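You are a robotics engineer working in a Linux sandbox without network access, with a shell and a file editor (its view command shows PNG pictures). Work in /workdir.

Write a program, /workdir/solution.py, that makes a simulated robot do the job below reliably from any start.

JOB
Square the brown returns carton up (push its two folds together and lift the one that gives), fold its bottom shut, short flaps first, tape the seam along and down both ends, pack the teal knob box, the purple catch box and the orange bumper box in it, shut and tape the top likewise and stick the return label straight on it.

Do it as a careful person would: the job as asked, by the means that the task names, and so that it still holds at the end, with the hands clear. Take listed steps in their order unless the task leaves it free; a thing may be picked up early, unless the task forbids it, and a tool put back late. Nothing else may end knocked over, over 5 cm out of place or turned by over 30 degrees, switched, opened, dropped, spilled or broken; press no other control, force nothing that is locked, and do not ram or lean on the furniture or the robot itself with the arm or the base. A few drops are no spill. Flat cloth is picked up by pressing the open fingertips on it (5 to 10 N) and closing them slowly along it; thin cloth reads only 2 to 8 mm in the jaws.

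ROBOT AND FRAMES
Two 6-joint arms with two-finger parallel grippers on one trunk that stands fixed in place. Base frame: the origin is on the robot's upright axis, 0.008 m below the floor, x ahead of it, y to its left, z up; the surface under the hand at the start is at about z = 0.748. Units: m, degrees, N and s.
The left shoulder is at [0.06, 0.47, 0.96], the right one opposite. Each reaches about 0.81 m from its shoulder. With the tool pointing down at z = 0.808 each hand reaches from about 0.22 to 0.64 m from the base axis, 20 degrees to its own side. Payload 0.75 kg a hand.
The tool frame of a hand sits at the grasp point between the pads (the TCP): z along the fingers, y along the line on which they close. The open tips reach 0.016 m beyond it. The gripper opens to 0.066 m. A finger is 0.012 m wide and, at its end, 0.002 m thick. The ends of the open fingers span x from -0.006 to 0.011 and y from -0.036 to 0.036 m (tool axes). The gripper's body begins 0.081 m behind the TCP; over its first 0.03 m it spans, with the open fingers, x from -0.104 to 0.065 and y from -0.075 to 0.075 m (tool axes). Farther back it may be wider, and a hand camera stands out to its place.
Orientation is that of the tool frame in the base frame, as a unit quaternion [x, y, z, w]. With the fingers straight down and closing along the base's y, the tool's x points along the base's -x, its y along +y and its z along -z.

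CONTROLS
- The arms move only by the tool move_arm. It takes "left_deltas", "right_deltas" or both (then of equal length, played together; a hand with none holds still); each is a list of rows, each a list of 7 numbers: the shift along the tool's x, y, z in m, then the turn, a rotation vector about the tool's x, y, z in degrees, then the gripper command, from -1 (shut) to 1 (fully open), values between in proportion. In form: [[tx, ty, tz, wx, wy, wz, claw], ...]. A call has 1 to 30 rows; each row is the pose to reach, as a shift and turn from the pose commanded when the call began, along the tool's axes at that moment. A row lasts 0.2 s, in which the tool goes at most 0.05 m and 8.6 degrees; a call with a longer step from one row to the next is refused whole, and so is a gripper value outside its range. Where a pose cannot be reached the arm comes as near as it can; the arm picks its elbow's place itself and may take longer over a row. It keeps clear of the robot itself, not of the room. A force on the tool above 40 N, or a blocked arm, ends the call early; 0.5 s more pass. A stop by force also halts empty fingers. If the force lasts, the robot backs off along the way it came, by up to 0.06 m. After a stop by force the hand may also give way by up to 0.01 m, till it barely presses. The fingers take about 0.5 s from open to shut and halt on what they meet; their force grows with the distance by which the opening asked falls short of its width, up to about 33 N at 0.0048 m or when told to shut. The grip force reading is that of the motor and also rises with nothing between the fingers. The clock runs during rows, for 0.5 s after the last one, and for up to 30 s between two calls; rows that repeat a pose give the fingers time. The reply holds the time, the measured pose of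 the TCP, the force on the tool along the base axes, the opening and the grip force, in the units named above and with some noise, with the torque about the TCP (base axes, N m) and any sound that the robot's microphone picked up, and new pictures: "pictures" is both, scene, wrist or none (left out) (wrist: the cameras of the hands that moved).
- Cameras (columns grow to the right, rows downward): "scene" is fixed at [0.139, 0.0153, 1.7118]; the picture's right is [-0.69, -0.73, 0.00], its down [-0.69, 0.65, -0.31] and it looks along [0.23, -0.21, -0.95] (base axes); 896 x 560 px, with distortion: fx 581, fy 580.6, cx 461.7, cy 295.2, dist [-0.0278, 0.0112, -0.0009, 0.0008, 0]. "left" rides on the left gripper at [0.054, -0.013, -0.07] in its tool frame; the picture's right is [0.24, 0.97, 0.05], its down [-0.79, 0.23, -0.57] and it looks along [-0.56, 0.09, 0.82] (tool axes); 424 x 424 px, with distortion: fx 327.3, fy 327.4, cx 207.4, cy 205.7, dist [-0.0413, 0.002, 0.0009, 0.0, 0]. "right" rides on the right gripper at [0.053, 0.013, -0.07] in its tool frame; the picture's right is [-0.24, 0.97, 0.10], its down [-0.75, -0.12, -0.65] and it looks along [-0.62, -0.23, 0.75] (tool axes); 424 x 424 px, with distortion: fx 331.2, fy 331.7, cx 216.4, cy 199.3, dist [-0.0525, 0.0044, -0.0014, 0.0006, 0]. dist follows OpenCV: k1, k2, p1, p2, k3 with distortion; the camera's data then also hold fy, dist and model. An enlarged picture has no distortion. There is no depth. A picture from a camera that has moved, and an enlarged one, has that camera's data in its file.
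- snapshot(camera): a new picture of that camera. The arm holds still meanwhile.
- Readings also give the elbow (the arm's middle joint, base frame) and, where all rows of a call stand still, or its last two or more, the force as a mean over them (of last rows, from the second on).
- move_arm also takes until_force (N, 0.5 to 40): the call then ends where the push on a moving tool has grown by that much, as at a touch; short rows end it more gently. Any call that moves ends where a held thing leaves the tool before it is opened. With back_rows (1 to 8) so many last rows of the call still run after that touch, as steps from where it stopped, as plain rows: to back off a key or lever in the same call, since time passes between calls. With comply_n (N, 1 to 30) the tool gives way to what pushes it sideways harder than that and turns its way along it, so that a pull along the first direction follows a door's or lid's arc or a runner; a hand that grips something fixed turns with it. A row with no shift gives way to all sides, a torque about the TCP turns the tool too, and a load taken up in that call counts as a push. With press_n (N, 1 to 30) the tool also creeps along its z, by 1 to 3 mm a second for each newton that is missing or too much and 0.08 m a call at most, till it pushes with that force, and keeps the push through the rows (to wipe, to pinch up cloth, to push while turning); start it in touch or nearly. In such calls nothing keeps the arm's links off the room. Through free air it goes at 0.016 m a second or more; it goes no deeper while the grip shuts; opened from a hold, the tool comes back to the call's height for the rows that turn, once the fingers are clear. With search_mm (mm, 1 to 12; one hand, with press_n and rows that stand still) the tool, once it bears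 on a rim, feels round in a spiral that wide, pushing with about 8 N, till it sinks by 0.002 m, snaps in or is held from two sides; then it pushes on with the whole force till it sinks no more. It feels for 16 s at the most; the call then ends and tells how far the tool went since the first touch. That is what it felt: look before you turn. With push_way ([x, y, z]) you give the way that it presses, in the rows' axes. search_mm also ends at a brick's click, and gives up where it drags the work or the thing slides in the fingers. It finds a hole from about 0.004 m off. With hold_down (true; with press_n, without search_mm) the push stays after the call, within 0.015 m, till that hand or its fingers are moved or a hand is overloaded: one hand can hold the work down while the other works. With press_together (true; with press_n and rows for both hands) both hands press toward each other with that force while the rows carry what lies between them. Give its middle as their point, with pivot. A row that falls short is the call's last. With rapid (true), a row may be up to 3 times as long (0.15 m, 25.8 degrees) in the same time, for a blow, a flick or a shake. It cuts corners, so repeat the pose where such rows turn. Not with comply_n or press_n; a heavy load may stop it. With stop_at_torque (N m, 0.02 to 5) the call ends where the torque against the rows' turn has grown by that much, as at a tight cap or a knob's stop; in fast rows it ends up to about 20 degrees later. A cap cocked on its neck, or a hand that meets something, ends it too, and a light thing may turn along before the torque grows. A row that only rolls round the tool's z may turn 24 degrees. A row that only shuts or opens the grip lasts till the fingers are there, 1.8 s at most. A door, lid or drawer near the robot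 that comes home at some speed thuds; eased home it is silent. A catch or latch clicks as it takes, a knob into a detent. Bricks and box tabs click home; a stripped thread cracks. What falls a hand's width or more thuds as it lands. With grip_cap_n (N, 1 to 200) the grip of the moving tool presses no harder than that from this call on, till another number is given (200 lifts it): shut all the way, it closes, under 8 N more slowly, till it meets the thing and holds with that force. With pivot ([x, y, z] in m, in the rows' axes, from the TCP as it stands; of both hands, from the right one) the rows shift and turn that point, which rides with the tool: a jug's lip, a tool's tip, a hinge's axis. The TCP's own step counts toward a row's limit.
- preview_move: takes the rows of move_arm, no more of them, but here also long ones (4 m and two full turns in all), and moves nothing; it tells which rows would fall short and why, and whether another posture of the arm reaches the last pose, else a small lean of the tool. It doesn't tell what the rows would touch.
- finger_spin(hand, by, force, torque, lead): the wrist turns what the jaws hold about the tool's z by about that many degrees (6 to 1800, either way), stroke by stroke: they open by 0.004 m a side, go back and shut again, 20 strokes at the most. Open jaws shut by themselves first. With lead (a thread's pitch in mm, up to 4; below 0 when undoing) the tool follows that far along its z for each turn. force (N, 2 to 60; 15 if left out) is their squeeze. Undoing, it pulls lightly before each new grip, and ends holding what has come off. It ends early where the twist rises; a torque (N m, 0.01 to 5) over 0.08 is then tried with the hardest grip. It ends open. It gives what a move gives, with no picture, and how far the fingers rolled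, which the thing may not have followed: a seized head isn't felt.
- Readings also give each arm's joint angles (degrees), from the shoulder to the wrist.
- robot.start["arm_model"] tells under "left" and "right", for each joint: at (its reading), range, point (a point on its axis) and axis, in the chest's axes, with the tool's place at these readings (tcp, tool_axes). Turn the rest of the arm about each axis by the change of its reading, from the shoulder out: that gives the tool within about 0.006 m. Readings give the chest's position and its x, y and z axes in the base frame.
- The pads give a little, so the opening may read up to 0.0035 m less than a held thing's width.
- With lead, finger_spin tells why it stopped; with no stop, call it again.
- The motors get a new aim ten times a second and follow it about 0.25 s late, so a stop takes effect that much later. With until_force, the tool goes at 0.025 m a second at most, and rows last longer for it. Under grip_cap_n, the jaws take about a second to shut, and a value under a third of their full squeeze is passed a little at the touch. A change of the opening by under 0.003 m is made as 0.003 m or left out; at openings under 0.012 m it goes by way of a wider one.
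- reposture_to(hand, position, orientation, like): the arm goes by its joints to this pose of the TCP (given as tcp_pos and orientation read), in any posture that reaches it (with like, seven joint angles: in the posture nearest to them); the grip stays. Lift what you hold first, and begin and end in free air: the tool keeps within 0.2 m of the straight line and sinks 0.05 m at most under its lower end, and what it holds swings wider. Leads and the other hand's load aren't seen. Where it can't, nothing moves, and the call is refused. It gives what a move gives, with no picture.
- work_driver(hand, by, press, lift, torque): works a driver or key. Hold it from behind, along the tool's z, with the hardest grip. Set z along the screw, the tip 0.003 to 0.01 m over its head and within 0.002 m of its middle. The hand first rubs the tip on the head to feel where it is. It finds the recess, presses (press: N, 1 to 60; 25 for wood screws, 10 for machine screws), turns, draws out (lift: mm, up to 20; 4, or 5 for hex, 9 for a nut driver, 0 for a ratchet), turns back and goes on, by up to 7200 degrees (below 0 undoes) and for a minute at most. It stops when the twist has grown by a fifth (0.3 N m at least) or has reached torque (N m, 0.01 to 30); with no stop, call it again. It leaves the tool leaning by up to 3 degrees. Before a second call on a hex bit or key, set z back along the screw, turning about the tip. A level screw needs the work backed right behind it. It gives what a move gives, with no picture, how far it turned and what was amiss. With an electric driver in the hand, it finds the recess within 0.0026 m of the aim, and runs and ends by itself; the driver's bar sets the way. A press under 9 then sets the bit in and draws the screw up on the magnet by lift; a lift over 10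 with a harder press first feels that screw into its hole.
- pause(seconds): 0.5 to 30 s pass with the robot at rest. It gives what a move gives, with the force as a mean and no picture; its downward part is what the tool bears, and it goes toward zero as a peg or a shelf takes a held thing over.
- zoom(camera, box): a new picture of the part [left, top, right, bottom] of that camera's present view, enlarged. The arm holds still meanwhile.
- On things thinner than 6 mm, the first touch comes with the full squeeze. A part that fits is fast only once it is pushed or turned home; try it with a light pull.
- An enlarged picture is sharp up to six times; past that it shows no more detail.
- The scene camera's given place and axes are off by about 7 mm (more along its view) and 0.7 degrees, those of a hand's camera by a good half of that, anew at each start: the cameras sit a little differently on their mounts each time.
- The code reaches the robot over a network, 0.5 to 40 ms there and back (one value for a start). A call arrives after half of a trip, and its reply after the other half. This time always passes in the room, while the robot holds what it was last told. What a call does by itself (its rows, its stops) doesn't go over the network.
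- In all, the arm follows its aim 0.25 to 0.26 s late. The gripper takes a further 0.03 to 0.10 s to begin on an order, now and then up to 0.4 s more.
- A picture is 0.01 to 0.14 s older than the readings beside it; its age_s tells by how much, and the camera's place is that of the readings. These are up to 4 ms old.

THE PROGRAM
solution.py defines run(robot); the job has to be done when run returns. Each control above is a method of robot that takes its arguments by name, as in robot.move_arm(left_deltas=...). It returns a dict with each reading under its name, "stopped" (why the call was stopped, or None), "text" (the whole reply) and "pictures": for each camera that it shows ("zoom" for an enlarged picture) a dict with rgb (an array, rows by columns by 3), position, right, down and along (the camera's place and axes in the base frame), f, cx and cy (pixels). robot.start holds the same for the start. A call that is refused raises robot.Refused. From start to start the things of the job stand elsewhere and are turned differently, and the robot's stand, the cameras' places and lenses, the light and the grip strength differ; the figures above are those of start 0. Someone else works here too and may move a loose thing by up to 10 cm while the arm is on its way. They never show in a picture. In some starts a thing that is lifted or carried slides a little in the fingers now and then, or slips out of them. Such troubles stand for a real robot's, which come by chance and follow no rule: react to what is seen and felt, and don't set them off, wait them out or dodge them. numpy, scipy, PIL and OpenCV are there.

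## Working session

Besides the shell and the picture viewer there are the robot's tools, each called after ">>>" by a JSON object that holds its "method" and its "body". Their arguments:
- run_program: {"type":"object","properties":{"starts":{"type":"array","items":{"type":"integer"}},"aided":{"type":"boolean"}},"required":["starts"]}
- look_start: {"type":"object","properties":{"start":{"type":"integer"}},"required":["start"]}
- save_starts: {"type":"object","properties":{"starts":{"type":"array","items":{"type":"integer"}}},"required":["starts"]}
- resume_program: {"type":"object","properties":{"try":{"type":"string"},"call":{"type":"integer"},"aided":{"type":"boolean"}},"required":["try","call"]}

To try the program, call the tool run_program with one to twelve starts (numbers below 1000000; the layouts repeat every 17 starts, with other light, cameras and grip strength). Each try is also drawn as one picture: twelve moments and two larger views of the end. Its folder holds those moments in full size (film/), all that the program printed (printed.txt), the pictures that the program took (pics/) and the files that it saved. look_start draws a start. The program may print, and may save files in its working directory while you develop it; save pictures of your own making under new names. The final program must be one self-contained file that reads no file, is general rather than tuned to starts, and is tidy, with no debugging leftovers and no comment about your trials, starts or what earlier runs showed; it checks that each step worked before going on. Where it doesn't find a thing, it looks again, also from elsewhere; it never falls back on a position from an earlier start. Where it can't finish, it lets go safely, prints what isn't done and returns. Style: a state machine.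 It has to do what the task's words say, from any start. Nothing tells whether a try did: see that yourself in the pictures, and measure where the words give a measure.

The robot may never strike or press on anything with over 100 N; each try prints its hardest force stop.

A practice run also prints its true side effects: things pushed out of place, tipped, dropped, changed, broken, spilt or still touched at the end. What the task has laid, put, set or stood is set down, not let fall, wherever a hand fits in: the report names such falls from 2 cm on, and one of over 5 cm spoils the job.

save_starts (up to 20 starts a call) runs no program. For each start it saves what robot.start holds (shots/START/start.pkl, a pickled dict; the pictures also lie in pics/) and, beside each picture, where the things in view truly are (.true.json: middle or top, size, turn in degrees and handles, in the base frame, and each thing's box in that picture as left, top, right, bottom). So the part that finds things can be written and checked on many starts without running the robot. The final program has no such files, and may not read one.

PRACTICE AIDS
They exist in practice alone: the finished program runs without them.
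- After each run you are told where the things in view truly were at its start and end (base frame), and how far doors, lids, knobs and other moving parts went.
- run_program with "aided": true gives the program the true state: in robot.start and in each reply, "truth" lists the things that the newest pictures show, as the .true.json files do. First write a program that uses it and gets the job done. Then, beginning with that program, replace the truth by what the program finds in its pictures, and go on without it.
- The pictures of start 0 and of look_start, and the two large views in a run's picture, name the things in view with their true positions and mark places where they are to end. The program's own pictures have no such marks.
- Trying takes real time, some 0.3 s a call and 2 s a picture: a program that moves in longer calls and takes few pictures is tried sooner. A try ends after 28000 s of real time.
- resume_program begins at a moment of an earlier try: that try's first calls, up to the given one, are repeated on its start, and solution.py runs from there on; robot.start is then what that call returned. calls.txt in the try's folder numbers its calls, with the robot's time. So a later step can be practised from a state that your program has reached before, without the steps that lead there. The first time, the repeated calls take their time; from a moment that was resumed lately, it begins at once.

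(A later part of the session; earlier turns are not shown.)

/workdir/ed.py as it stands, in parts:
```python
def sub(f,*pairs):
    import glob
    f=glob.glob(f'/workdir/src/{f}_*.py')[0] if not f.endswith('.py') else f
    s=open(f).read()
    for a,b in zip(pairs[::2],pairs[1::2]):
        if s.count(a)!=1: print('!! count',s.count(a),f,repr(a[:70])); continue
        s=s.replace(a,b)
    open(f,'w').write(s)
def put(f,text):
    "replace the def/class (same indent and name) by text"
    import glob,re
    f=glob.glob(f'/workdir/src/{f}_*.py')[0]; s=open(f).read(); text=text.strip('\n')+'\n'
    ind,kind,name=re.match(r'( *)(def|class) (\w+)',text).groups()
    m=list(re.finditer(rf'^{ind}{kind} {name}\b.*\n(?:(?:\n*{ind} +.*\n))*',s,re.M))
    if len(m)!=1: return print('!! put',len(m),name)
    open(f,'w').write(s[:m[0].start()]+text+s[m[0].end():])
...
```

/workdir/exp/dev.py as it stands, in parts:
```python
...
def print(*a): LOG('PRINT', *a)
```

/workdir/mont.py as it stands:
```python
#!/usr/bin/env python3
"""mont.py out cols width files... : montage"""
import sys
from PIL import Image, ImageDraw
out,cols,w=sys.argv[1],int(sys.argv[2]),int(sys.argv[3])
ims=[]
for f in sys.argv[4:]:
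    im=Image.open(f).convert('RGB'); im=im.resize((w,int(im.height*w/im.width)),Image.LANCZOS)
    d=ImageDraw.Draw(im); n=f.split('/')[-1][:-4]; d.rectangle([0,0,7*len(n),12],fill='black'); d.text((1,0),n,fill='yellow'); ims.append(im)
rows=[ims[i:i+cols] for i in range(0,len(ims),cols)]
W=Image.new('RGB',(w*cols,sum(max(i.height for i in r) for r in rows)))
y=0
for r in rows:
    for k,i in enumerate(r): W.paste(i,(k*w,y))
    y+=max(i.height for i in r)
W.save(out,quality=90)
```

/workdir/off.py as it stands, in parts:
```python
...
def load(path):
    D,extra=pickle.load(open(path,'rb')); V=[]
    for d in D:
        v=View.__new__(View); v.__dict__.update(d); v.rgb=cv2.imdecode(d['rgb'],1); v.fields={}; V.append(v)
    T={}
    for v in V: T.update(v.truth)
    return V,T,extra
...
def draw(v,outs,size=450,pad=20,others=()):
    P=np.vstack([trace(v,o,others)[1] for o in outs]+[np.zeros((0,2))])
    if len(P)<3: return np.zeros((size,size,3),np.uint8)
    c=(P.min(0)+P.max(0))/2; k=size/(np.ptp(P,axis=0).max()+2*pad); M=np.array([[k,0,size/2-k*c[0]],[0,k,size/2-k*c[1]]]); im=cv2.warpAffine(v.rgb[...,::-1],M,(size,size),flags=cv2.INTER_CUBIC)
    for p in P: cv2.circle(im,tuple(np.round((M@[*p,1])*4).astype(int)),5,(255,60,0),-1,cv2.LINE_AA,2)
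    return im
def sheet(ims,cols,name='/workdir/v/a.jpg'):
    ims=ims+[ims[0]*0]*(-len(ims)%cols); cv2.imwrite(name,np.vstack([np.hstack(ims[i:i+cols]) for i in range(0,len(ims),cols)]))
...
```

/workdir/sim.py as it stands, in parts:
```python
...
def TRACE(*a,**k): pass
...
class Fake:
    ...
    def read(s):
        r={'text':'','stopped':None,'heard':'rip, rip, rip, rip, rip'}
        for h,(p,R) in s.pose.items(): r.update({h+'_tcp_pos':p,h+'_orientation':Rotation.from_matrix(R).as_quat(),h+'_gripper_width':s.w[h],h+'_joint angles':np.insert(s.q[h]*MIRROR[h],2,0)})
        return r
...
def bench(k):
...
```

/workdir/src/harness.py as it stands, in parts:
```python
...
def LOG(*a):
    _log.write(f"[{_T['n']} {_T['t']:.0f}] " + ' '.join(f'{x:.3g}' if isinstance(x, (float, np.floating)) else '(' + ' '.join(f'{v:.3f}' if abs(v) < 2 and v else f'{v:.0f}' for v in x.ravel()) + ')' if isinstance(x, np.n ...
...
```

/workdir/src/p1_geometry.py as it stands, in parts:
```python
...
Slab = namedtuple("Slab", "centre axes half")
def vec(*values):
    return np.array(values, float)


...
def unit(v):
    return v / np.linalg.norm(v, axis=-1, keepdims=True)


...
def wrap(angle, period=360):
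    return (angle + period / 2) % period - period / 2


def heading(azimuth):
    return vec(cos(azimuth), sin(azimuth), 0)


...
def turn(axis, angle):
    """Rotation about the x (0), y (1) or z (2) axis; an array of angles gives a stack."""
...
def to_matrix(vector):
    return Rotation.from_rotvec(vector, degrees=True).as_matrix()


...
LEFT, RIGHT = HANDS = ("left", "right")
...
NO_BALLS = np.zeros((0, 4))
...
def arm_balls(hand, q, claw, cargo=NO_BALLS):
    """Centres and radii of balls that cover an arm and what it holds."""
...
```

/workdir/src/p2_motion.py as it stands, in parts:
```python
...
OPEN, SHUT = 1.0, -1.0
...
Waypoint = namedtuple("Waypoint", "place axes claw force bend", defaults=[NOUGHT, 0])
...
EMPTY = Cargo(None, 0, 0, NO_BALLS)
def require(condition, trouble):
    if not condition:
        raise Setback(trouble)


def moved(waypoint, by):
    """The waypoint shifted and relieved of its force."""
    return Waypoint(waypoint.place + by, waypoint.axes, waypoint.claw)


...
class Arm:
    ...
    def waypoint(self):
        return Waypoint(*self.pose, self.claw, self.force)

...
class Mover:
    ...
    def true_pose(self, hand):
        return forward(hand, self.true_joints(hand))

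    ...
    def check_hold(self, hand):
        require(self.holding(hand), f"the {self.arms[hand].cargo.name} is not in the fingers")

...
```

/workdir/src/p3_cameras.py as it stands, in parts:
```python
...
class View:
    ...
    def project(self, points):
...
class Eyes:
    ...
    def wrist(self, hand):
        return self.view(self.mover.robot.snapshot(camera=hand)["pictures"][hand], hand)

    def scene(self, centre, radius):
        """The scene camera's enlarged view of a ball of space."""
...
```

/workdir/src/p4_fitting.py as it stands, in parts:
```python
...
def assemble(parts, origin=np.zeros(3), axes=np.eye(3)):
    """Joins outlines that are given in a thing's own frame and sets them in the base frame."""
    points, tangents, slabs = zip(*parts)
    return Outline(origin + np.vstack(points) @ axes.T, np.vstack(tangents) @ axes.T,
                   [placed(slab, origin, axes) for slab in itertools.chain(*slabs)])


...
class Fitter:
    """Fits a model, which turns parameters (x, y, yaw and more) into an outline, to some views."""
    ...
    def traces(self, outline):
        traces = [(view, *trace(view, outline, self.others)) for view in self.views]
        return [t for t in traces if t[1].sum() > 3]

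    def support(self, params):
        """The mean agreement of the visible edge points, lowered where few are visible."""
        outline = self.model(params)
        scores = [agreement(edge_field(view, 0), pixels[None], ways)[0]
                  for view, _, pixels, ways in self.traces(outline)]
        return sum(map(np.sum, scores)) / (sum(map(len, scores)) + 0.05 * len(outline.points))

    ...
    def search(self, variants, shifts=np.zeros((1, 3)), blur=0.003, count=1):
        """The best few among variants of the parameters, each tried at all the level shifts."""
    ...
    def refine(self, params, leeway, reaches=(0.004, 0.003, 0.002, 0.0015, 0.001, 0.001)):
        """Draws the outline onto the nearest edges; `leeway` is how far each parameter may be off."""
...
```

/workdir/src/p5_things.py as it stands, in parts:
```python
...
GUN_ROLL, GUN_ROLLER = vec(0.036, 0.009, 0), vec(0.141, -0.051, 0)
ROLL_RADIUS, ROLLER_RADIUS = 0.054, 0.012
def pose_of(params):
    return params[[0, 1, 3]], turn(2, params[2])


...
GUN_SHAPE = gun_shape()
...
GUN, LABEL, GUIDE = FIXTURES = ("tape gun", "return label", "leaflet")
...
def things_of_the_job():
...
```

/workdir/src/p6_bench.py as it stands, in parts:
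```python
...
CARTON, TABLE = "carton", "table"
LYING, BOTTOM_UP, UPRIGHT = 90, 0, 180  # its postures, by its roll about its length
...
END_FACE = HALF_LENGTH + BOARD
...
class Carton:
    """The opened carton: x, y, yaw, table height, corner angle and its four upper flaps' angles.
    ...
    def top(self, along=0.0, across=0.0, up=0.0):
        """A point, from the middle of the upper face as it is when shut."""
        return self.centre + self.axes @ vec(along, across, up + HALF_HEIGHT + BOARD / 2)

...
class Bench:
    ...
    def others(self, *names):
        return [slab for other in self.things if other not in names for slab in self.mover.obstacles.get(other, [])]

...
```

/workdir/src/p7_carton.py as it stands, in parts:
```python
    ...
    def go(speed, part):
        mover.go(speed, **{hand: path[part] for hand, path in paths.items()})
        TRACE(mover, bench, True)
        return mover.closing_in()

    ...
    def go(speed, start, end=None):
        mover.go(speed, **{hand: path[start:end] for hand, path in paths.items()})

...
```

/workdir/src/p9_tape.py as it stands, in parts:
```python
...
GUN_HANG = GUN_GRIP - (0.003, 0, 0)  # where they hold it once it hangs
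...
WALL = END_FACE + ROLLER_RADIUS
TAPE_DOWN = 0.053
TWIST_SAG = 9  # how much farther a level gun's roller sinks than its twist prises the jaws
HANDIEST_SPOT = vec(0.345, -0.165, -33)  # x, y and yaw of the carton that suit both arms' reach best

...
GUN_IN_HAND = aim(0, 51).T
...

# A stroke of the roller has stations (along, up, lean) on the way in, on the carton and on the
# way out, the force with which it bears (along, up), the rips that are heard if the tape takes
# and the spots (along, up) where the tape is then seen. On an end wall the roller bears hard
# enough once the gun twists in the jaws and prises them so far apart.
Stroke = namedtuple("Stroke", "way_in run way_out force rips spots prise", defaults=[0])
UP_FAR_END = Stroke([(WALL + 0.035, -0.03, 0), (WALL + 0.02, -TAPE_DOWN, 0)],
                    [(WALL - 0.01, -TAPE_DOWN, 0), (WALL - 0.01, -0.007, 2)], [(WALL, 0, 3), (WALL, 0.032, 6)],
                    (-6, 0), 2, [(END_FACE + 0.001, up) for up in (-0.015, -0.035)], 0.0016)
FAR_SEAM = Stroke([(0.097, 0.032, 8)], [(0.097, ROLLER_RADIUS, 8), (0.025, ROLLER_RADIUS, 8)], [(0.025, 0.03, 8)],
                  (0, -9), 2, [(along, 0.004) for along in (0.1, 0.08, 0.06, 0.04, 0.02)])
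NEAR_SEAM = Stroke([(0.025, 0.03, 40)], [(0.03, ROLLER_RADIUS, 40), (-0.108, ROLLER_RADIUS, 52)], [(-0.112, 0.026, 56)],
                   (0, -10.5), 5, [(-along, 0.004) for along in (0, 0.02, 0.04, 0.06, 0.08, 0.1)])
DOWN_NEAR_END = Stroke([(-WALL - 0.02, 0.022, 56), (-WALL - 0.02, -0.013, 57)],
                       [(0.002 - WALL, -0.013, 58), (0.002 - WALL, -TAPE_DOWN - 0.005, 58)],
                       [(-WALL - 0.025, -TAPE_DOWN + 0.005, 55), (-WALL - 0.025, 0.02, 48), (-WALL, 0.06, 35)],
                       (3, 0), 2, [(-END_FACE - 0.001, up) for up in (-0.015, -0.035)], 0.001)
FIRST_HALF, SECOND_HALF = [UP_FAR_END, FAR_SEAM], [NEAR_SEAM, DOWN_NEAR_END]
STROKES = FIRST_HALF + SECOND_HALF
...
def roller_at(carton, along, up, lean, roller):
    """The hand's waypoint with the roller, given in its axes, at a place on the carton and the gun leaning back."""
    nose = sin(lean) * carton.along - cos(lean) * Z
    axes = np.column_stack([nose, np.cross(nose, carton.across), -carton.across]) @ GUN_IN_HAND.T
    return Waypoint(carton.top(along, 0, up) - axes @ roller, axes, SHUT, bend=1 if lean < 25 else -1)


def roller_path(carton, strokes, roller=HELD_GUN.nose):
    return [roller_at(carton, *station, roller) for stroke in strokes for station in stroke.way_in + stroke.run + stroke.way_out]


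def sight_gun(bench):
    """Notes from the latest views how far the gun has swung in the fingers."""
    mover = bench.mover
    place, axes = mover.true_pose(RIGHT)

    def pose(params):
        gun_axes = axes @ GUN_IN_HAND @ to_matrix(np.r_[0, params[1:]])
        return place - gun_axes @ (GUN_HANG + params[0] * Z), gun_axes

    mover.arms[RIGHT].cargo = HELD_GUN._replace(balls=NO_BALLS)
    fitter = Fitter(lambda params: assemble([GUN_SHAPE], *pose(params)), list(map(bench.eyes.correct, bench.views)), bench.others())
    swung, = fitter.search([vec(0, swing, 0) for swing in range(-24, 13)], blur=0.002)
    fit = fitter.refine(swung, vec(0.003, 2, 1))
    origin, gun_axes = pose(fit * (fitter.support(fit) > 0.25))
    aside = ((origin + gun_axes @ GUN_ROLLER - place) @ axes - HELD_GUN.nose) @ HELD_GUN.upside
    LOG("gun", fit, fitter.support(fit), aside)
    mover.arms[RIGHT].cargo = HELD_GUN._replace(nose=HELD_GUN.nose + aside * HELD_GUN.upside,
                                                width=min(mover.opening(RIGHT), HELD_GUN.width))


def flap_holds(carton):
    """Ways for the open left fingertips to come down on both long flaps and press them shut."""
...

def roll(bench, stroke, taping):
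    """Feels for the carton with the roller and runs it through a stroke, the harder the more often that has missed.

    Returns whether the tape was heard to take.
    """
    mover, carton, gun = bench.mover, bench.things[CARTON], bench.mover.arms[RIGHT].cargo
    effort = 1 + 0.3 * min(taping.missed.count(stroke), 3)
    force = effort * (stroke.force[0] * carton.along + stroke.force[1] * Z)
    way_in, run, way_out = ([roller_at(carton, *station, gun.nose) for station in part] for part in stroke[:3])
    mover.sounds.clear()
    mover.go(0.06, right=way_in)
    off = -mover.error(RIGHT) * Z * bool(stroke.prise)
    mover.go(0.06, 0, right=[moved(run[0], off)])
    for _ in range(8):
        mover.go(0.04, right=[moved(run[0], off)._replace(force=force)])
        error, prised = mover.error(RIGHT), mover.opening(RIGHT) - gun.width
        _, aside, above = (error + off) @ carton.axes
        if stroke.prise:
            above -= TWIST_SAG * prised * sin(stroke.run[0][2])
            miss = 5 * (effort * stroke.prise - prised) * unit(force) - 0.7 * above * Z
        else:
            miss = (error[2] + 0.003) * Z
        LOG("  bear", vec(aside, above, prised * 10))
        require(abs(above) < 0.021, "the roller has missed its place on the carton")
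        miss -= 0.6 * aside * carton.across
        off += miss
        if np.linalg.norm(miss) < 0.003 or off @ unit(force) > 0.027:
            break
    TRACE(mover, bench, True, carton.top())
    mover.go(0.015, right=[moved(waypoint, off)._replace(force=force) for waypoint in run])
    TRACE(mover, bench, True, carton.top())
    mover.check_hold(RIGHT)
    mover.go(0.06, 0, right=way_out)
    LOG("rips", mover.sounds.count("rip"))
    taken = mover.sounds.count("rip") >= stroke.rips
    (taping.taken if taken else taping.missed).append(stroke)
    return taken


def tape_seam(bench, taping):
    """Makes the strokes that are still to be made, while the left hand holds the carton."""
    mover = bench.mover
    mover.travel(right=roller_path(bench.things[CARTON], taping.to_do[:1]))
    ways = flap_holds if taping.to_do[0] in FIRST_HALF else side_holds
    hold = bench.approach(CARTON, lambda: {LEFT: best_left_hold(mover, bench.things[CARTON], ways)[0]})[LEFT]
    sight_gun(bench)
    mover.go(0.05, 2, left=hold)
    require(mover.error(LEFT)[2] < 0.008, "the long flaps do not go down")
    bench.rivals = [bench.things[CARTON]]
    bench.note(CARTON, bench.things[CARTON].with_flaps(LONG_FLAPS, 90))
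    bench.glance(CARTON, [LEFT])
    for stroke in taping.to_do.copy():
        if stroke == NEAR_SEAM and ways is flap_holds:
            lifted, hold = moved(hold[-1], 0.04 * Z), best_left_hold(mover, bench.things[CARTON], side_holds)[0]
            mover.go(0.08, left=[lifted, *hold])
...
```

View /workdir/v/a.jpg

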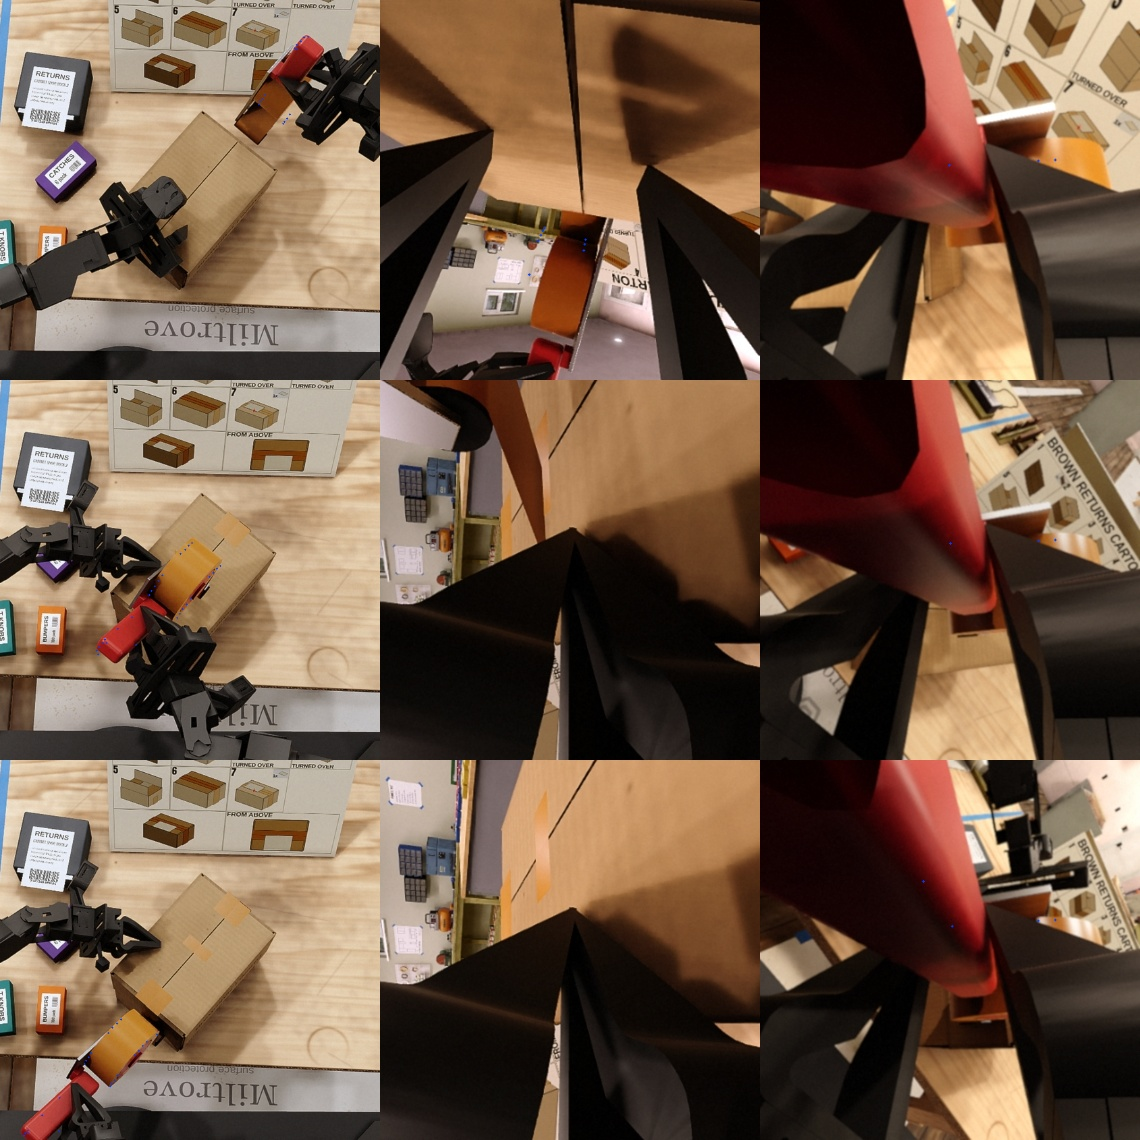

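```bash
cd /workdir && cat > exp/t_gun.py <<'E'
exec(open('off.py').read())
def prep(f):
    V,T,x=load(f)
    for v in V:
        b=[arm_balls(h,x['q'][h],v.claws[h],NO_BALLS) for h in HANDS]; v.balls=tuple(map(np.concatenate,zip(*b)))
    g,c=T.get('red tape gun'),T.get('c'); k=Carton(BOTTOM_UP,x['carton'])
    yaw=k.yaw+wrap(c['yaw']-k.yaw,180); al,ac=heading(yaw),heading(yaw+90)
    mid=c['centre']+ac*0.0768*np.sign((k.centre-c['centre'])@ac)+0.0525*Z
    u=unit(vec(*g['centre'])-g['handles'][0]); v=unit(np.cross(u,ac)); rol=g['centre']+0.1295*u-0.0755*v-mid
    return V,x,k,vec(rol@al,rol@ac,rol[2]),g['tilt']
def fit(V,x,use):
    place,axes=x['pose']
    def pose(p):
        ga=axes@to_matrix(vec(0,p[2],p[3]))@GUN_IN_HAND
        return place-ga@(GUN_HANG+vec(p[1],0,p[0])),ga
    F=Fitter(lambda p:assemble([GUN_SHAPE],*pose(p)),[V[i] for i in use],[Slab(*s) for s in x['others']])
    s,=F.search([vec(0,0,sw,0) for sw in range(-24,13)],blur=0.002)
    p=F.refine(s,vec(0.003,0.003,2,2)); o,ga=pose(p)
    return p,F.support(p),sum(t[1].sum() for t in F.traces(F.model(p))),o+ga@GUN_ROLLER,math.degrees(math.acos(ga[2,2])),F.model(p)
if 'NOMAIN' not in globals():
  ims=[]
  for f in sorted(glob.glob('runs/091*/look_*_gun*free.pkl')+glob.glob('runs/091*/look_*_gun?s*.pkl')):
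    V,x,k,tr,t=prep(f); o=[]
    for use in ((0,1),(0,)):
        p,s,n,r,tt,out=fit(V,x,use); o.append(f'{((r-k.top())@k.across-tr[1])*1000:4.0f} dt{tt-t:3.0f} s{s:.2f} n{n:3d}')
        if use==(0,1) and 'free' in f and len(ims)<12 and (not ims or f!=last): ims.append(draw(V[0],[out],300,others=[Slab(*s) for s in x['others']])); last=f
    print(f[14:17],f[30:-4].ljust(7),' | '.join(o),(p*(1000,1000,1,1)).round())
  sheet(ims,4)
E
python3 - < exp/t_gun.py | uniq
```

```text
204 FWfree     2 dt  1 s0.48 n 83 |    1 dt  0 s0.47 n 64 [-1.  1.  1. -0.]
204 fsfree     7 dt  1 s0.50 n 91 |    8 dt  1 s0.50 n 79 [-0. -4.  5. -3.]
204 fs         5 dt  1 s0.49 n 85 |    6 dt  1 s0.49 n 74 [ 0. -4.  5. -3.]
204 fsy        3 dt -0 s0.53 n 90 |    4 dt -0 s0.54 n 84 [ 2. -4. -4.  1.]
204 nsfree     2 dt  0 s0.52 n121 |    3 dt  1 s0.57 n105 [-0. -5. -2.  1.]
204 ns         1 dt  0 s0.50 n122 |    2 dt  1 s0.54 n106 [ 0. -5. -1.  1.]
204 nsy       10 dt  2 s0.49 n107 |    5 dt  1 s0.58 n102 [-0. -5. -2.  1.]
204 nsy        3 dt  0 s0.53 n118 |    4 dt  1 s0.52 n112 [-1. -4. -2.  1.]
204 NWfree     4 dt  1 s0.51 n 91 |    4 dt  1 s0.51 n 91 [-0. -5. -2.  1.]
211 FWfree     1 dt -0 s0.43 n 93 |    1 dt -0 s0.41 n 74 [1. 8. 0. 0.]
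211 fsfree     3 dt -1 s0.28 n 90 |    2 dt -1 s0.30 n 84 [ 1. -2.  3.  2.]
211 fs         1 dt -0 s0.34 n 65 |    1 dt -0 s0.33 n 57 [ 1. -1.  3. -0.]
211 fsy        8 dt  2 s0.12 n 56 |    8 dt  2 s0.19 n 47 [2. 1. 1. 2.]
211 fsy       -1 dt -0 s0.16 n 36 |   -2 dt -0 s0.17 n 27 [ 0.  3. -2.  1.]
211 nsfree    -3 dt  0 s0.33 n139 |   -4 dt -0 s0.41 n122 [ 1. -0. -2.  0.]
211 ns        -1 dt  0 s0.38 n129 |   -1 dt  0 s0.42 n118 [ 1. -0. -2.  1.]
211 nsy       -4 dt  0 s0.46 n123 |   -4 dt  0 s0.46 n123 [ 1.  4. -2.  2.]
211 nsy       -1 dt  0 s0.33 n112 |   -1 dt  0 s0.33 n112 [ 1.  7. -2.  2.]
211 NWfree    -4 dt -0 s0.39 n107 |   -4 dt -0 s0.39 n107 [-0. -5. -3. -0.]
220 FWfree     0 dt -0 s0.39 n109 |    2 dt  0 s0.31 n 92 [ 6.  4.  5. -1.]
220 fsfree     2 dt  0 s0.30 n 60 |    5 dt  1 s0.37 n 60 [ 5.  1.  8. -0.]
220 fs         1 dt  1 s0.29 n 56 |    1 dt  1 s0.30 n 45 [ 5. -2.  7. -2.]
220 fsy       -3 dt  0 s0.25 n 28 |  -63 dt-17 s0.07 n 60 [  1.  -0. -17.   0.]
220 nsfree     8 dt  2 s0.31 n130 |    9 dt  3 s0.38 n118 [7. 1. 2. 4.]
220 ns        10 dt  4 s0.37 n114 |   10 dt  4 s0.41 n107 [7. 9. 3. 3.]
220 nsy       10 dt  2 s0.34 n114 |   10 dt  2 s0.34 n114 [5. 5. 0. 3.]
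220 NWfree    12 dt  3 s0.38 n126 |   12 dt  3 s0.38 n126 [ 6.  2. -0.  4.]
```

View /workdir/v/a.jpg

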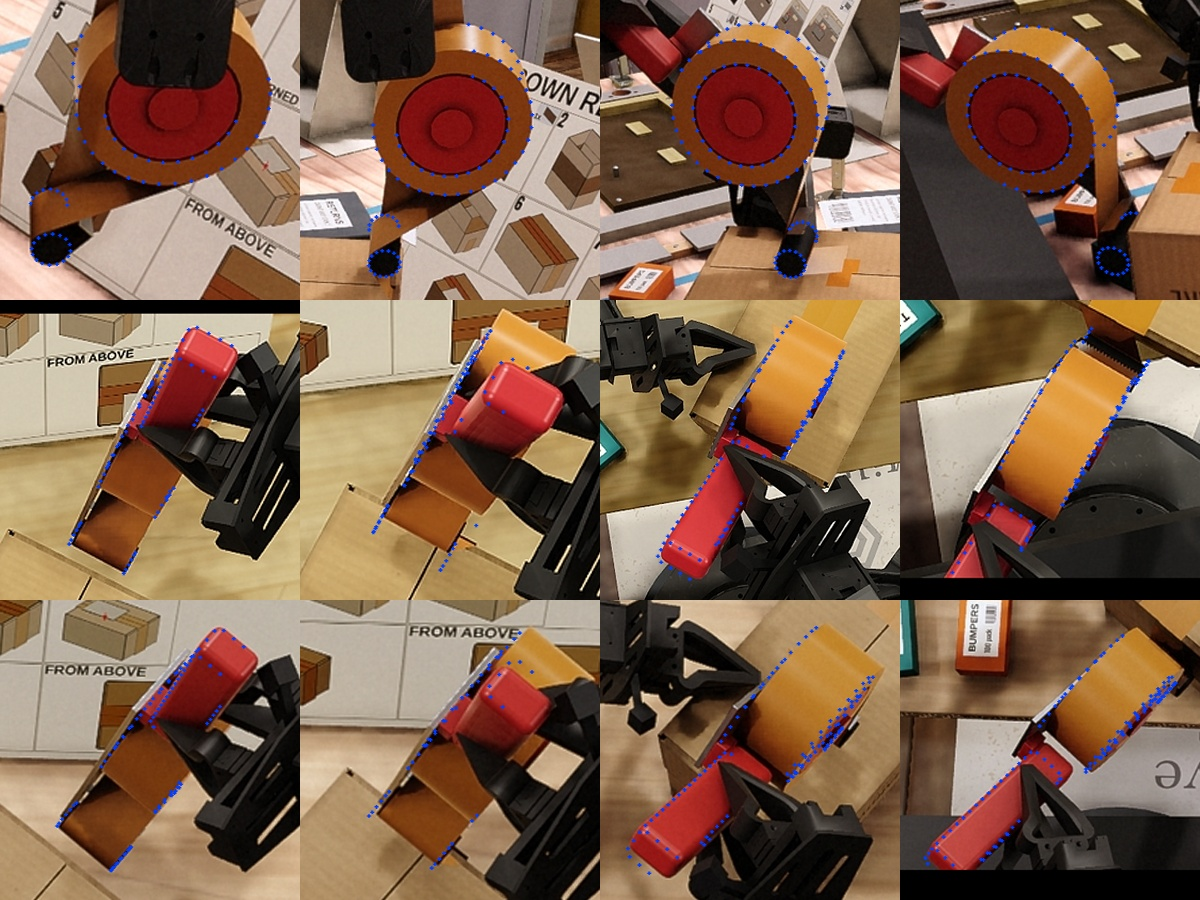

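```bash
cd /workdir && cat > exp/t_gun2.py <<'E'
exec(open('off.py').read())
ims=[]
for f in [sorted(glob.glob(f'runs/{r}/look_*_tape.pkl'))[1] for r in ('090_start216','090_start215')]:
    V,T,x=load(f); th=things_of_the_job()[GUN]; th.params=x['thing']; o,ax=pose_of(th.params)
    for v,z in ((V[0],0.0015),(V[1],0.0015)):
        X_,Y_=np.meshgrid(np.arange(-0.09,0.17,0.0005),np.arange(0.08,-0.08,-0.0005))
        P=o+np.stack([X_,Y_,X_*0+z],-1)@ax.T
        im=cv2.remap(v.rgb[...,::-1],v.project(P).astype(np.float32),None,cv2.INTER_CUBIC).copy()
        for a in range(-80,161,20):
            for b in range(-60,61,20): cv2.drawMarker(im,(2*(a+90),2*(80-b)),(255,0,0) if a and b else (0,255,0),cv2.MARKER_CROSS,5,1)
        ims.append(im)
sheet(ims,2)
E
python3 - < exp/t_gun2.py; sed -n 1,48p src/p4_fitting.py; grep -n "ROLL_RADIUS.*=" src/p5_things.py
```

```text
# ---------------------------------------------------------------- fitting outlines to pictures

# Points along a thing's edges, the edges' directions there, and the slabs that may hide them.
Outline = namedtuple("Outline", "points tangents slabs")


@functools.cache
def cube_edges(counts):
    rows = [(np.roll(((2 * i + 1) / count - 1, a, b), axis), np.roll(X, axis))
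            for axis, count in enumerate(counts) for i in range(count) for a in (-1, 1) for b in (-1, 1)]
    return tuple(map(np.array, zip(*rows)))


def slab_outline(slab, counts):
    """A slab's edges, with `counts` points on each one that runs along its three axes."""
    points, tangents = cube_edges(counts)
    return Outline(slab.centre + points * slab.half @ slab.axes.T, tangents @ slab.axes.T, [slab])


def line_outline(start, end, count):
    points = start + np.outer((np.arange(count) + 0.5) / count, end - start)
    return Outline(points, np.tile(unit(end - start), (count, 1)), [])


def sheet_outline(slab, counts):
    """The four edges of a thin slab's upper face."""
    corners = [slab.centre + slab.axes @ (slab.half * (a, b, 1)) for a, b in ((1, 1), (-1, 1), (-1, -1), (1, -1))]
    return assemble([line_outline(corners[i - 1], corners[i], counts[1 - i % 2]) for i in range(4)] + [solid(slab)])


def solid(slab):
    return Outline(np.zeros((0, 3)), np.zeros((0, 3)), [slab])


def ring_outline(centre, radius, count):
    spokes = turn(2, np.arange(count) * 360 / count)
    return Outline(centre + radius * spokes[..., 0], spokes[..., 1], [])


def placed(slab, origin, axes):
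    return Slab(origin + axes @ slab.centre, axes @ slab.axes, slab.half)


def assemble(parts, origin=np.zeros(3), axes=np.eye(3)):
    """Joins outlines that are given in a thing's own frame and sets them in the base frame."""
    points, tangents, slabs = zip(*parts)
    return Outline(origin + np.vstack(points) @ axes.T, np.vstack(tangents) @ axes.T,
                   [placed(slab, origin, axes) for slab in itertools.chain(*slabs)])
17:ROLL_RADIUS, ROLLER_RADIUS = 0.054, 0.012
```

View /workdir/v/a.jpg

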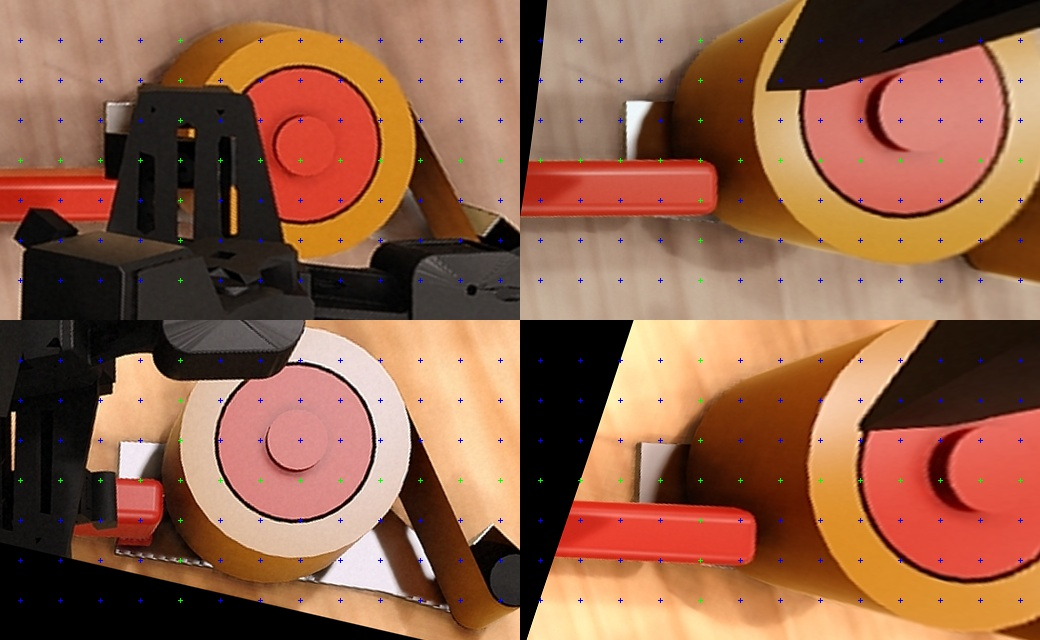

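```bash
cd /workdir && cat > _e.py <<'E'
from ed import *
s=open('src/p9_tape.py').read()
a=s.index("# A stroke of the roller has stations"); b=s.index("FIRST_HALF, SECOND_HALF =")
s=s[:a]+'''# A stroke of the roller has stations (along, up, lean) on the way in, on the carton and on the
# way out, the force with which it bears (along, up), the rips that are heard if the tape takes
# and the spots (along, up) where the tape is then seen. Bearing on an end wall makes the gun
# twist in the jaws, so there the hand twists against that.
Stroke = namedtuple("Stroke", "way_in run way_out force rips spots twist", defaults=[0])
UP_FAR_END = Stroke([(WALL + 0.035, -0.03, 0), (WALL + 0.02, -TAPE_DOWN, 0)],
                    [(WALL - 0.003, -TAPE_DOWN, 0), (WALL - 0.003, -0.006, 2)], [(WALL + 0.005, 0, 3), (WALL, 0.032, 6)],
                    (-4.5, 0), 2, [(END_FACE + 0.001, up) for up in (-0.015, -0.035)], 6)
FAR_SEAM = Stroke([(0.097, 0.032, 8)], [(0.097, ROLLER_RADIUS, 8), (0.025, ROLLER_RADIUS, 8)], [(0.025, 0.034, 8)],
                  (0, -9), 2, [(along, 0.004) for along in (0.1, 0.08, 0.06, 0.04, 0.02)])
NEAR_SEAM = Stroke([(0.025, 0.034, 40)], [(0.03, ROLLER_RADIUS, 40), (-0.108, ROLLER_RADIUS, 52)], [(-0.112, 0.026, 56)],
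                   (0, -10.5), 5, [(-along, 0.004) for along in (0, 0.02, 0.04, 0.06, 0.08, 0.1)])
DOWN_NEAR_END = Stroke([(-WALL - 0.02, 0.022, 56), (-WALL - 0.02, -0.016, 57)],
                       [(-WALL, -0.016, 58), (-WALL, -TAPE_DOWN - 0.007, 58)],
                       [(-WALL - 0.025, -TAPE_DOWN + 0.005, 55), (-WALL - 0.025, 0.02, 48), (-WALL, 0.06, 35)],
                       (4.5, 0), 2, [(-END_FACE - 0.001, up) for up in (-0.015, -0.035)], -6)
'''+s[b:]
s=s.replace("TWIST_SAG = 9  # how much farther a level gun's roller sinks than its twist prises the jaws\n","")
open('src/p9_tape.py','w').write(s)
put('p9','''def sight_gun(bench):
    """Looks how far the gun has swung in the fingers, which sets its roller aside."""
    arm = bench.mover.arms[RIGHT]
    place, axes = bench.mover.true_pose(RIGHT)

    def pose(params):
        gun_axes = axes @ to_matrix(np.r_[0, params[2:]]) @ GUN_IN_HAND
        return place - gun_axes @ (GUN_HANG + params[0] * X + params[1] * Z), gun_axes

    views = [bench.eyes.scene(bench.things[CARTON].top(), 0.3), bench.eyes.wrist(LEFT)]
    gun, arm.cargo = arm.cargo, EMPTY
    fitter = Fitter(lambda params: assemble([GUN_SHAPE], *pose(params)), list(map(bench.eyes.correct, views)), bench.others())
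    arm.cargo = gun
    swung, = fitter.search([vec(0, 0, swing, 0) for swing in range(-24, 13)], blur=0.002)
    fit = fitter.refine(swung, vec(0.003, 0.003, 2, 2))
    origin, gun_axes = pose(fit)
    aside = ((origin + gun_axes @ GUN_ROLLER - place) @ axes - gun.nose) @ gun.upside
    LOG("gun", fit, fitter.support(fit), aside)
    if fitter.support(fit) > 0.22:
        arm.cargo = gun._replace(nose=gun.nose + aside * gun.upside)
''')
put('p9','''def roll(bench, stroke, taping):
    """Feels for the carton with the roller and runs it through a stroke; returns whether the tape was heard to take.

    A stroke that has missed before is made harder, and then a little to either side.
    """
    mover, carton, arm = bench.mover, bench.things[CARTON], bench.mover.arms[RIGHT]
    misses = taping.missed.count(stroke)
    twist = turn(2, stroke.twist * (1 + 0.7 * min(misses, 2)))
    sideways = (0, 0, 0.011, -0.011)[misses % 4]
    force = stroke.force[0] * carton.along + stroke.force[1] * Z
    mover.sounds.clear()
    mover.go(0.06, 2, right=roller_path(carton, [stroke], arm.cargo.nose)[:1])
    sight_gun(bench)
    way_in, run, way_out = ([roller_at(carton, *station, arm.cargo.nose + sideways * arm.cargo.upside) for station in part]
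                            for part in stroke[:3])
    mover.go(0.06, right=way_in)
    off = -mover.error(RIGHT) * Z * bool(stroke.twist)
    mover.go(0.06, 0, right=[moved(run[0], off)])

    def bear_on(waypoints, speed):
        mover.go(speed, right=[Waypoint(waypoint.place + off, waypoint.axes @ twist, SHUT, force) for waypoint in waypoints])

    for _ in range(8):
        bear_on(run[:1], 0.04)
        error, to_roller = mover.error(RIGHT), run[0].axes @ arm.cargo.nose
        above = (error + off) @ (to_roller / to_roller[2] if stroke.twist else Z)
        LOG("  bear", vec((error + off) @ carton.across, above))
        require(abs(above) < 0.021, "the roller has missed its place on the carton")
        miss = (-0.7 * above if stroke.twist else error[2] + 0.003) * Z - 0.6 * (error + off) @ carton.across * carton.across
        off += miss
        if np.linalg.norm(miss) < 0.003 or off @ unit(force) > 0.027:
            break
    TRACE(mover, bench, True, carton.top())
    bear_on(run, 0.015)
    TRACE(mover, bench, True, carton.top())
    mover.check_hold(RIGHT)
    mover.go(0.06, 0, right=way_out)
    LOG("rips", mover.sounds.count("rip"))
    taken = mover.sounds.count("rip") >= stroke.rips
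    (taping.taken if taken else taping.missed).append(stroke)
    return taken
''')
sub('p9',"    sight_gun(bench)\n    mover.go(0.05, 2, left=hold)","    mover.go(0.05, 2, left=hold)")
E
./B DONE; W=170 ./F 215 27 32; W=190 ./F 236 118 141; python3 ed.py pick_box shift_box box_path
```

```text
built
28 calib (79 48 107 24 116 46 110 164 66 110 22 114 54 99 184 193 72) .382 (-.007 -.004 -.010 .790 -.126 -.149) [array([ 1.333 -.186  .064 -2.609  1.811  4.198]) arr
28 find flat carton (.408 -.137 -84 .742 1.000) .455 | [.408 -.138 .744] -84
28 find tape gun (.379 -.465 -22 .742 1.000) .485
28 find return label (.518 .114 8 .742 1.000) .563 | [.521 .112 .817] -82
28 find leaflet (.580 -.260 -1.307 .742 1.000) .518
28 find teal knob box (.295 .095 6 .742 .956) .73 | [.297 .094 .76] 6
28 find purple catch box (.408 .084 115 .742 .959) .781 | [.41 .083 .759] -66
28 find orange bumper box (.358 .173 180 .742 .963) .64 | [.362 .172 .757] 
28 edge .204
28 == MAKE_ROOM
28 drag (-.043 .025)
28 shift purple catch box (-.150 .090 60 0 0) .36 ['left']
31 find purple catch box (.407 .084 115 .742 .959) .73 | [.41 .083 .759] -66
31 reach left (-52 42 76 10 60 189) 30 35
31 FAIL go<pick_box<shift_box<clear_boxes<make_room ("a move is beyond the left arm's reach")
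32 T | LW=2 [.408 -.138 .744] y-84 t0
32 == RECOVER

120 carton (.345 -.222 -93 .730 95 0 0 0 0) .295 | LW=93 [.347 -.209 .735] y-92 t0
132 carton (.371 -.077 -50 .730 85 5 -6 -.692 -4) .0728 | BT=-25 LW=85 [.315 -.102 .851] y-51 t68
136 carton (.369 -.076 -51 .730 85 4 -6 1.095 -2) .0761 | BT=-25 LW=85 [.315 -.102 .851] y-51 t68
140 carton (.403 -.038 -52 .730 84 3 1.367 -4 4) .1 | BT=-25 LW=85 [.315 -.102 .851] y-51 t68
140 FAIL look<carry_by_flap<set_in_place ('the carton was not found')
141 T | BT=-25 LW=85 [.315 -.102 .851] y-51 t68
141 == RECOVER

def pick_box(bench, hand, box, choose_hold):
    """Grips a box and lifts it just clear of the others."""
    mover = bench.mover
    bench.approach(box.name, lambda: {hand: box_path(box, choose_hold(), 0.06)})
    hold = choose_hold()
    require(hold_ease(mover, hand, box, hold) > -0.1, f"the {box.name} has come to lie out of the {hand} hand's reach")
    astride, (body,) = box_waypoint(box, hold), box.slabs
    mover.go(0.05, 2, **{hand: [moved(astride, 0.03 * Z), astride]})
    mover.grip(hand, SHUT, 6, grip_cap_n=14)
    centres = body.centre + np.outer((-0.6, 0, 0.6), body.half[0] * body.axes[:, 0])
    local = (centres - astride.place) @ astride.axes
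    box.hold = hold
    bench.lift(hand, Cargo(box.name, 2 * body.half[1], 1, np.c_[local, [0.03] * 3], local[1]), BOX_LIFT)

def shift_box(bench, box, suits):
    """Moves a box to the nearest free spot that `suits` rates as good."""
    mover = bench.mover
    goal, hand, ease = free_spot(bench, box, suits)
    LOG("shift", box.name, goal - box.params, ease, [hand])
    require(ease > 0.1, f"there is no free spot for the {box.name}")
    pick_box(bench, hand, box, lambda: easiest(TABLE_HOLDS, lambda hold: hold_ease(mover, hand, box, hold),
                                               lambda hold: hold_ease(mover, hand, box, hold, goal))[0])
    mover.travel(**{hand: box_path(box, box.hold, BOX_LIFT, goal, SHUT)})
    set_box_down(bench, hand, box, goal)

def box_path(box, hold, height, params=None, claw=OPEN):
    astride = box_waypoint(box, hold, params)._replace(claw=claw)
    return [moved(astride, height * Z), moved(astride, 0.03 * Z), astride]
```

```bash
cd /workdir && grep -n "approach(" src/p[6-9]*.py | cut -c1-150; python3 ed.py carry_by_flap flap_carry; sed -n '120,132p' runs/091_start236/calls.txt | tr '\n' ';'; python3 - <<'E'
import json
for l in open('/workdir/runs/091_start236/readings.txt'):
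    r=json.loads(l)
    if 120<r[0]<130: print(r)
E
python3 mont.py v/a.jpg 3 430 $(./PIC 091_236 119 131 132) $(ls runs/091_start236/film/* | sed -n '8,10p')
```

```text
src/p6_bench.py:281:    def approach(self, name, plan, watching=()):
src/p7_carton.py:100:    bench.mover.go(0.06, **bench.approach(FLAT, lambda: {RIGHT: easiest(
src/p7_carton.py:123:    paths = bench.approach(name, plan)
src/p7_carton.py:238:    (hand, path), = bench.approach(CARTON, lambda: best_pinch(mover, bench.things[CARTON], goal)[0]).items()
src/p7_carton.py:371:    paths = bench.approach(CARTON, lambda: best_slide(bench.mover, bench.things[CARTON], stage)[0])
src/p7_carton.py:378:    paths = bench.approach(CARTON, lambda: best_pair(bench.mover, turning_path, bench.things[CARTON])[0])
src/p7_carton.py:426:    path = bench.approach(CARTON, lambda: {RIGHT: best_fold(mover, bench.things[CARTON], side)[0]})[RIGHT]
src/p7_carton.py:442:    path = bench.approach(CARTON, lambda: {RIGHT: easiest(
src/p8_boxes.py:33:    bench.approach(box.name, lambda: {hand: box_path(box, choose_hold(), 0.06)})
src/p8_boxes.py:151:    way_in = bench.approach(CARTON, lambda: {RIGHT: entry_path(bench, box)}, [LEFT])[RIGHT]
src/p9_tape.py:126:    mover.go(0.07, 2, **bench.approach(GUN, lambda: {RIGHT: gun_path(mover, bench.things[GUN].params)}))
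src/p9_tape.py:198:    hold = bench.approach(CARTON, lambda: {LEFT: best_left_hold(mover, bench.things[CARTON], ways)[0]})[LEFT]
src/p9b_label.py:53:    path = bench.approach(LABEL, lambda: {LEFT: easiest(
def carry_by_flap(bench, goal):
    """Stands the open carton at a place with one hand; between two, the bare tube would fold up."""
    mover = bench.mover
    (hand, path), = bench.approach(CARTON, lambda: best_pinch(mover, bench.things[CARTON], goal)[0]).items()
    mover.go(0.07, **{hand: path[1:3]})
    mover.grip(hand, SHUT, grip_cap_n=200)
    bench.rivals = [goal.with_params(np.r_[goal.params[:5], bench.things[CARTON].flaps])]
    bench.lift(hand, Cargo(CARTON, BOARD, 0, NO_BALLS), 0.05)
    mover.go(0.1, **{hand: path[3:-1]})
    mover.check_hold(hand)
    mover.grip(hand, path[-1].claw)
    mover.arms[hand].cargo = EMPTY
    bench.note(CARTON, bench.rivals[0])
    mover.go(**{hand: path[-1:]})
    bench.look(CARTON, step_back=True)
    bench.rivals = []

120 280.6 s snapshot;121 284.6 s move_arm;122 286.1 s move_arm;123 287.7 s move_arm;124 294.4 s move_arm;125 295.1 s move_arm;126 296.7 s move_arm;127 297.8 s move_arm;128 304.6 s move_arm;129 307.1 s move_arm;130 307.1 s zoom;131 307.2 s snapshot;132 307.2 s snapshot;[121, [0.248, -0.1856, 0.89], [-1.9, 6.6, 3.4], 0.0393, [0.2272, -0.6032, 1.044], [4.1, -3.7, 2.3], 0.063]
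[122, [0.2517, -0.1898, 0.9063], [0.6, 3.3, 7.5], 0.0036, [0.2272, -0.6032, 1.044], [3.8, -3.2, 2.6], 0.063]
[123, [0.2497, -0.1867, 0.9446], [0.5, -7.1, -5.5], 0.0024, [0.2272, -0.6032, 1.044], [5.4, -2.8, 2.5], 0.063]
[124, [0.4074, -0.0262, 1.0096], [-1.5, -0.8, 20.3], 0.0027, [0.2271, -0.6031, 1.044], [5.2, -2.6, 2.8], 0.063]
[125, [0.4073, -0.026, 1.0091], [0.4, -2.0, 18.4], 0.0027, [0.2271, -0.6031, 1.044], [4.2, -2.5, 2.7], 0.063]
[126, [0.3972, -0.0313, 0.9937], [-1.8, -2.6, 11.0], 0.0399, [0.2271, -0.6031, 1.044], [4.1, -4.1, 2.8], 0.063]
[127, [0.3981, -0.0284, 1.0199], [1.0, -1.8, -5.4], 0.0399, [0.2271, -0.6031, 1.044], [5.1, -3.0, 2.2], 0.063]
[128, [0.3502, 0.0372, 1.1415], [3.1, -3.0, -2.3], 0.0657, [0.2216, -0.3933, 1.1581], [-0.5, 0.1, -6.0], 0.066]
[129, [0.3746, 0.1614, 1.1047], [1.5, -0.9, -3.5], 0.0657, [0.2216, -0.3933, 1.1581], [-0.8, 0.4, -4.9], 0.066]
```

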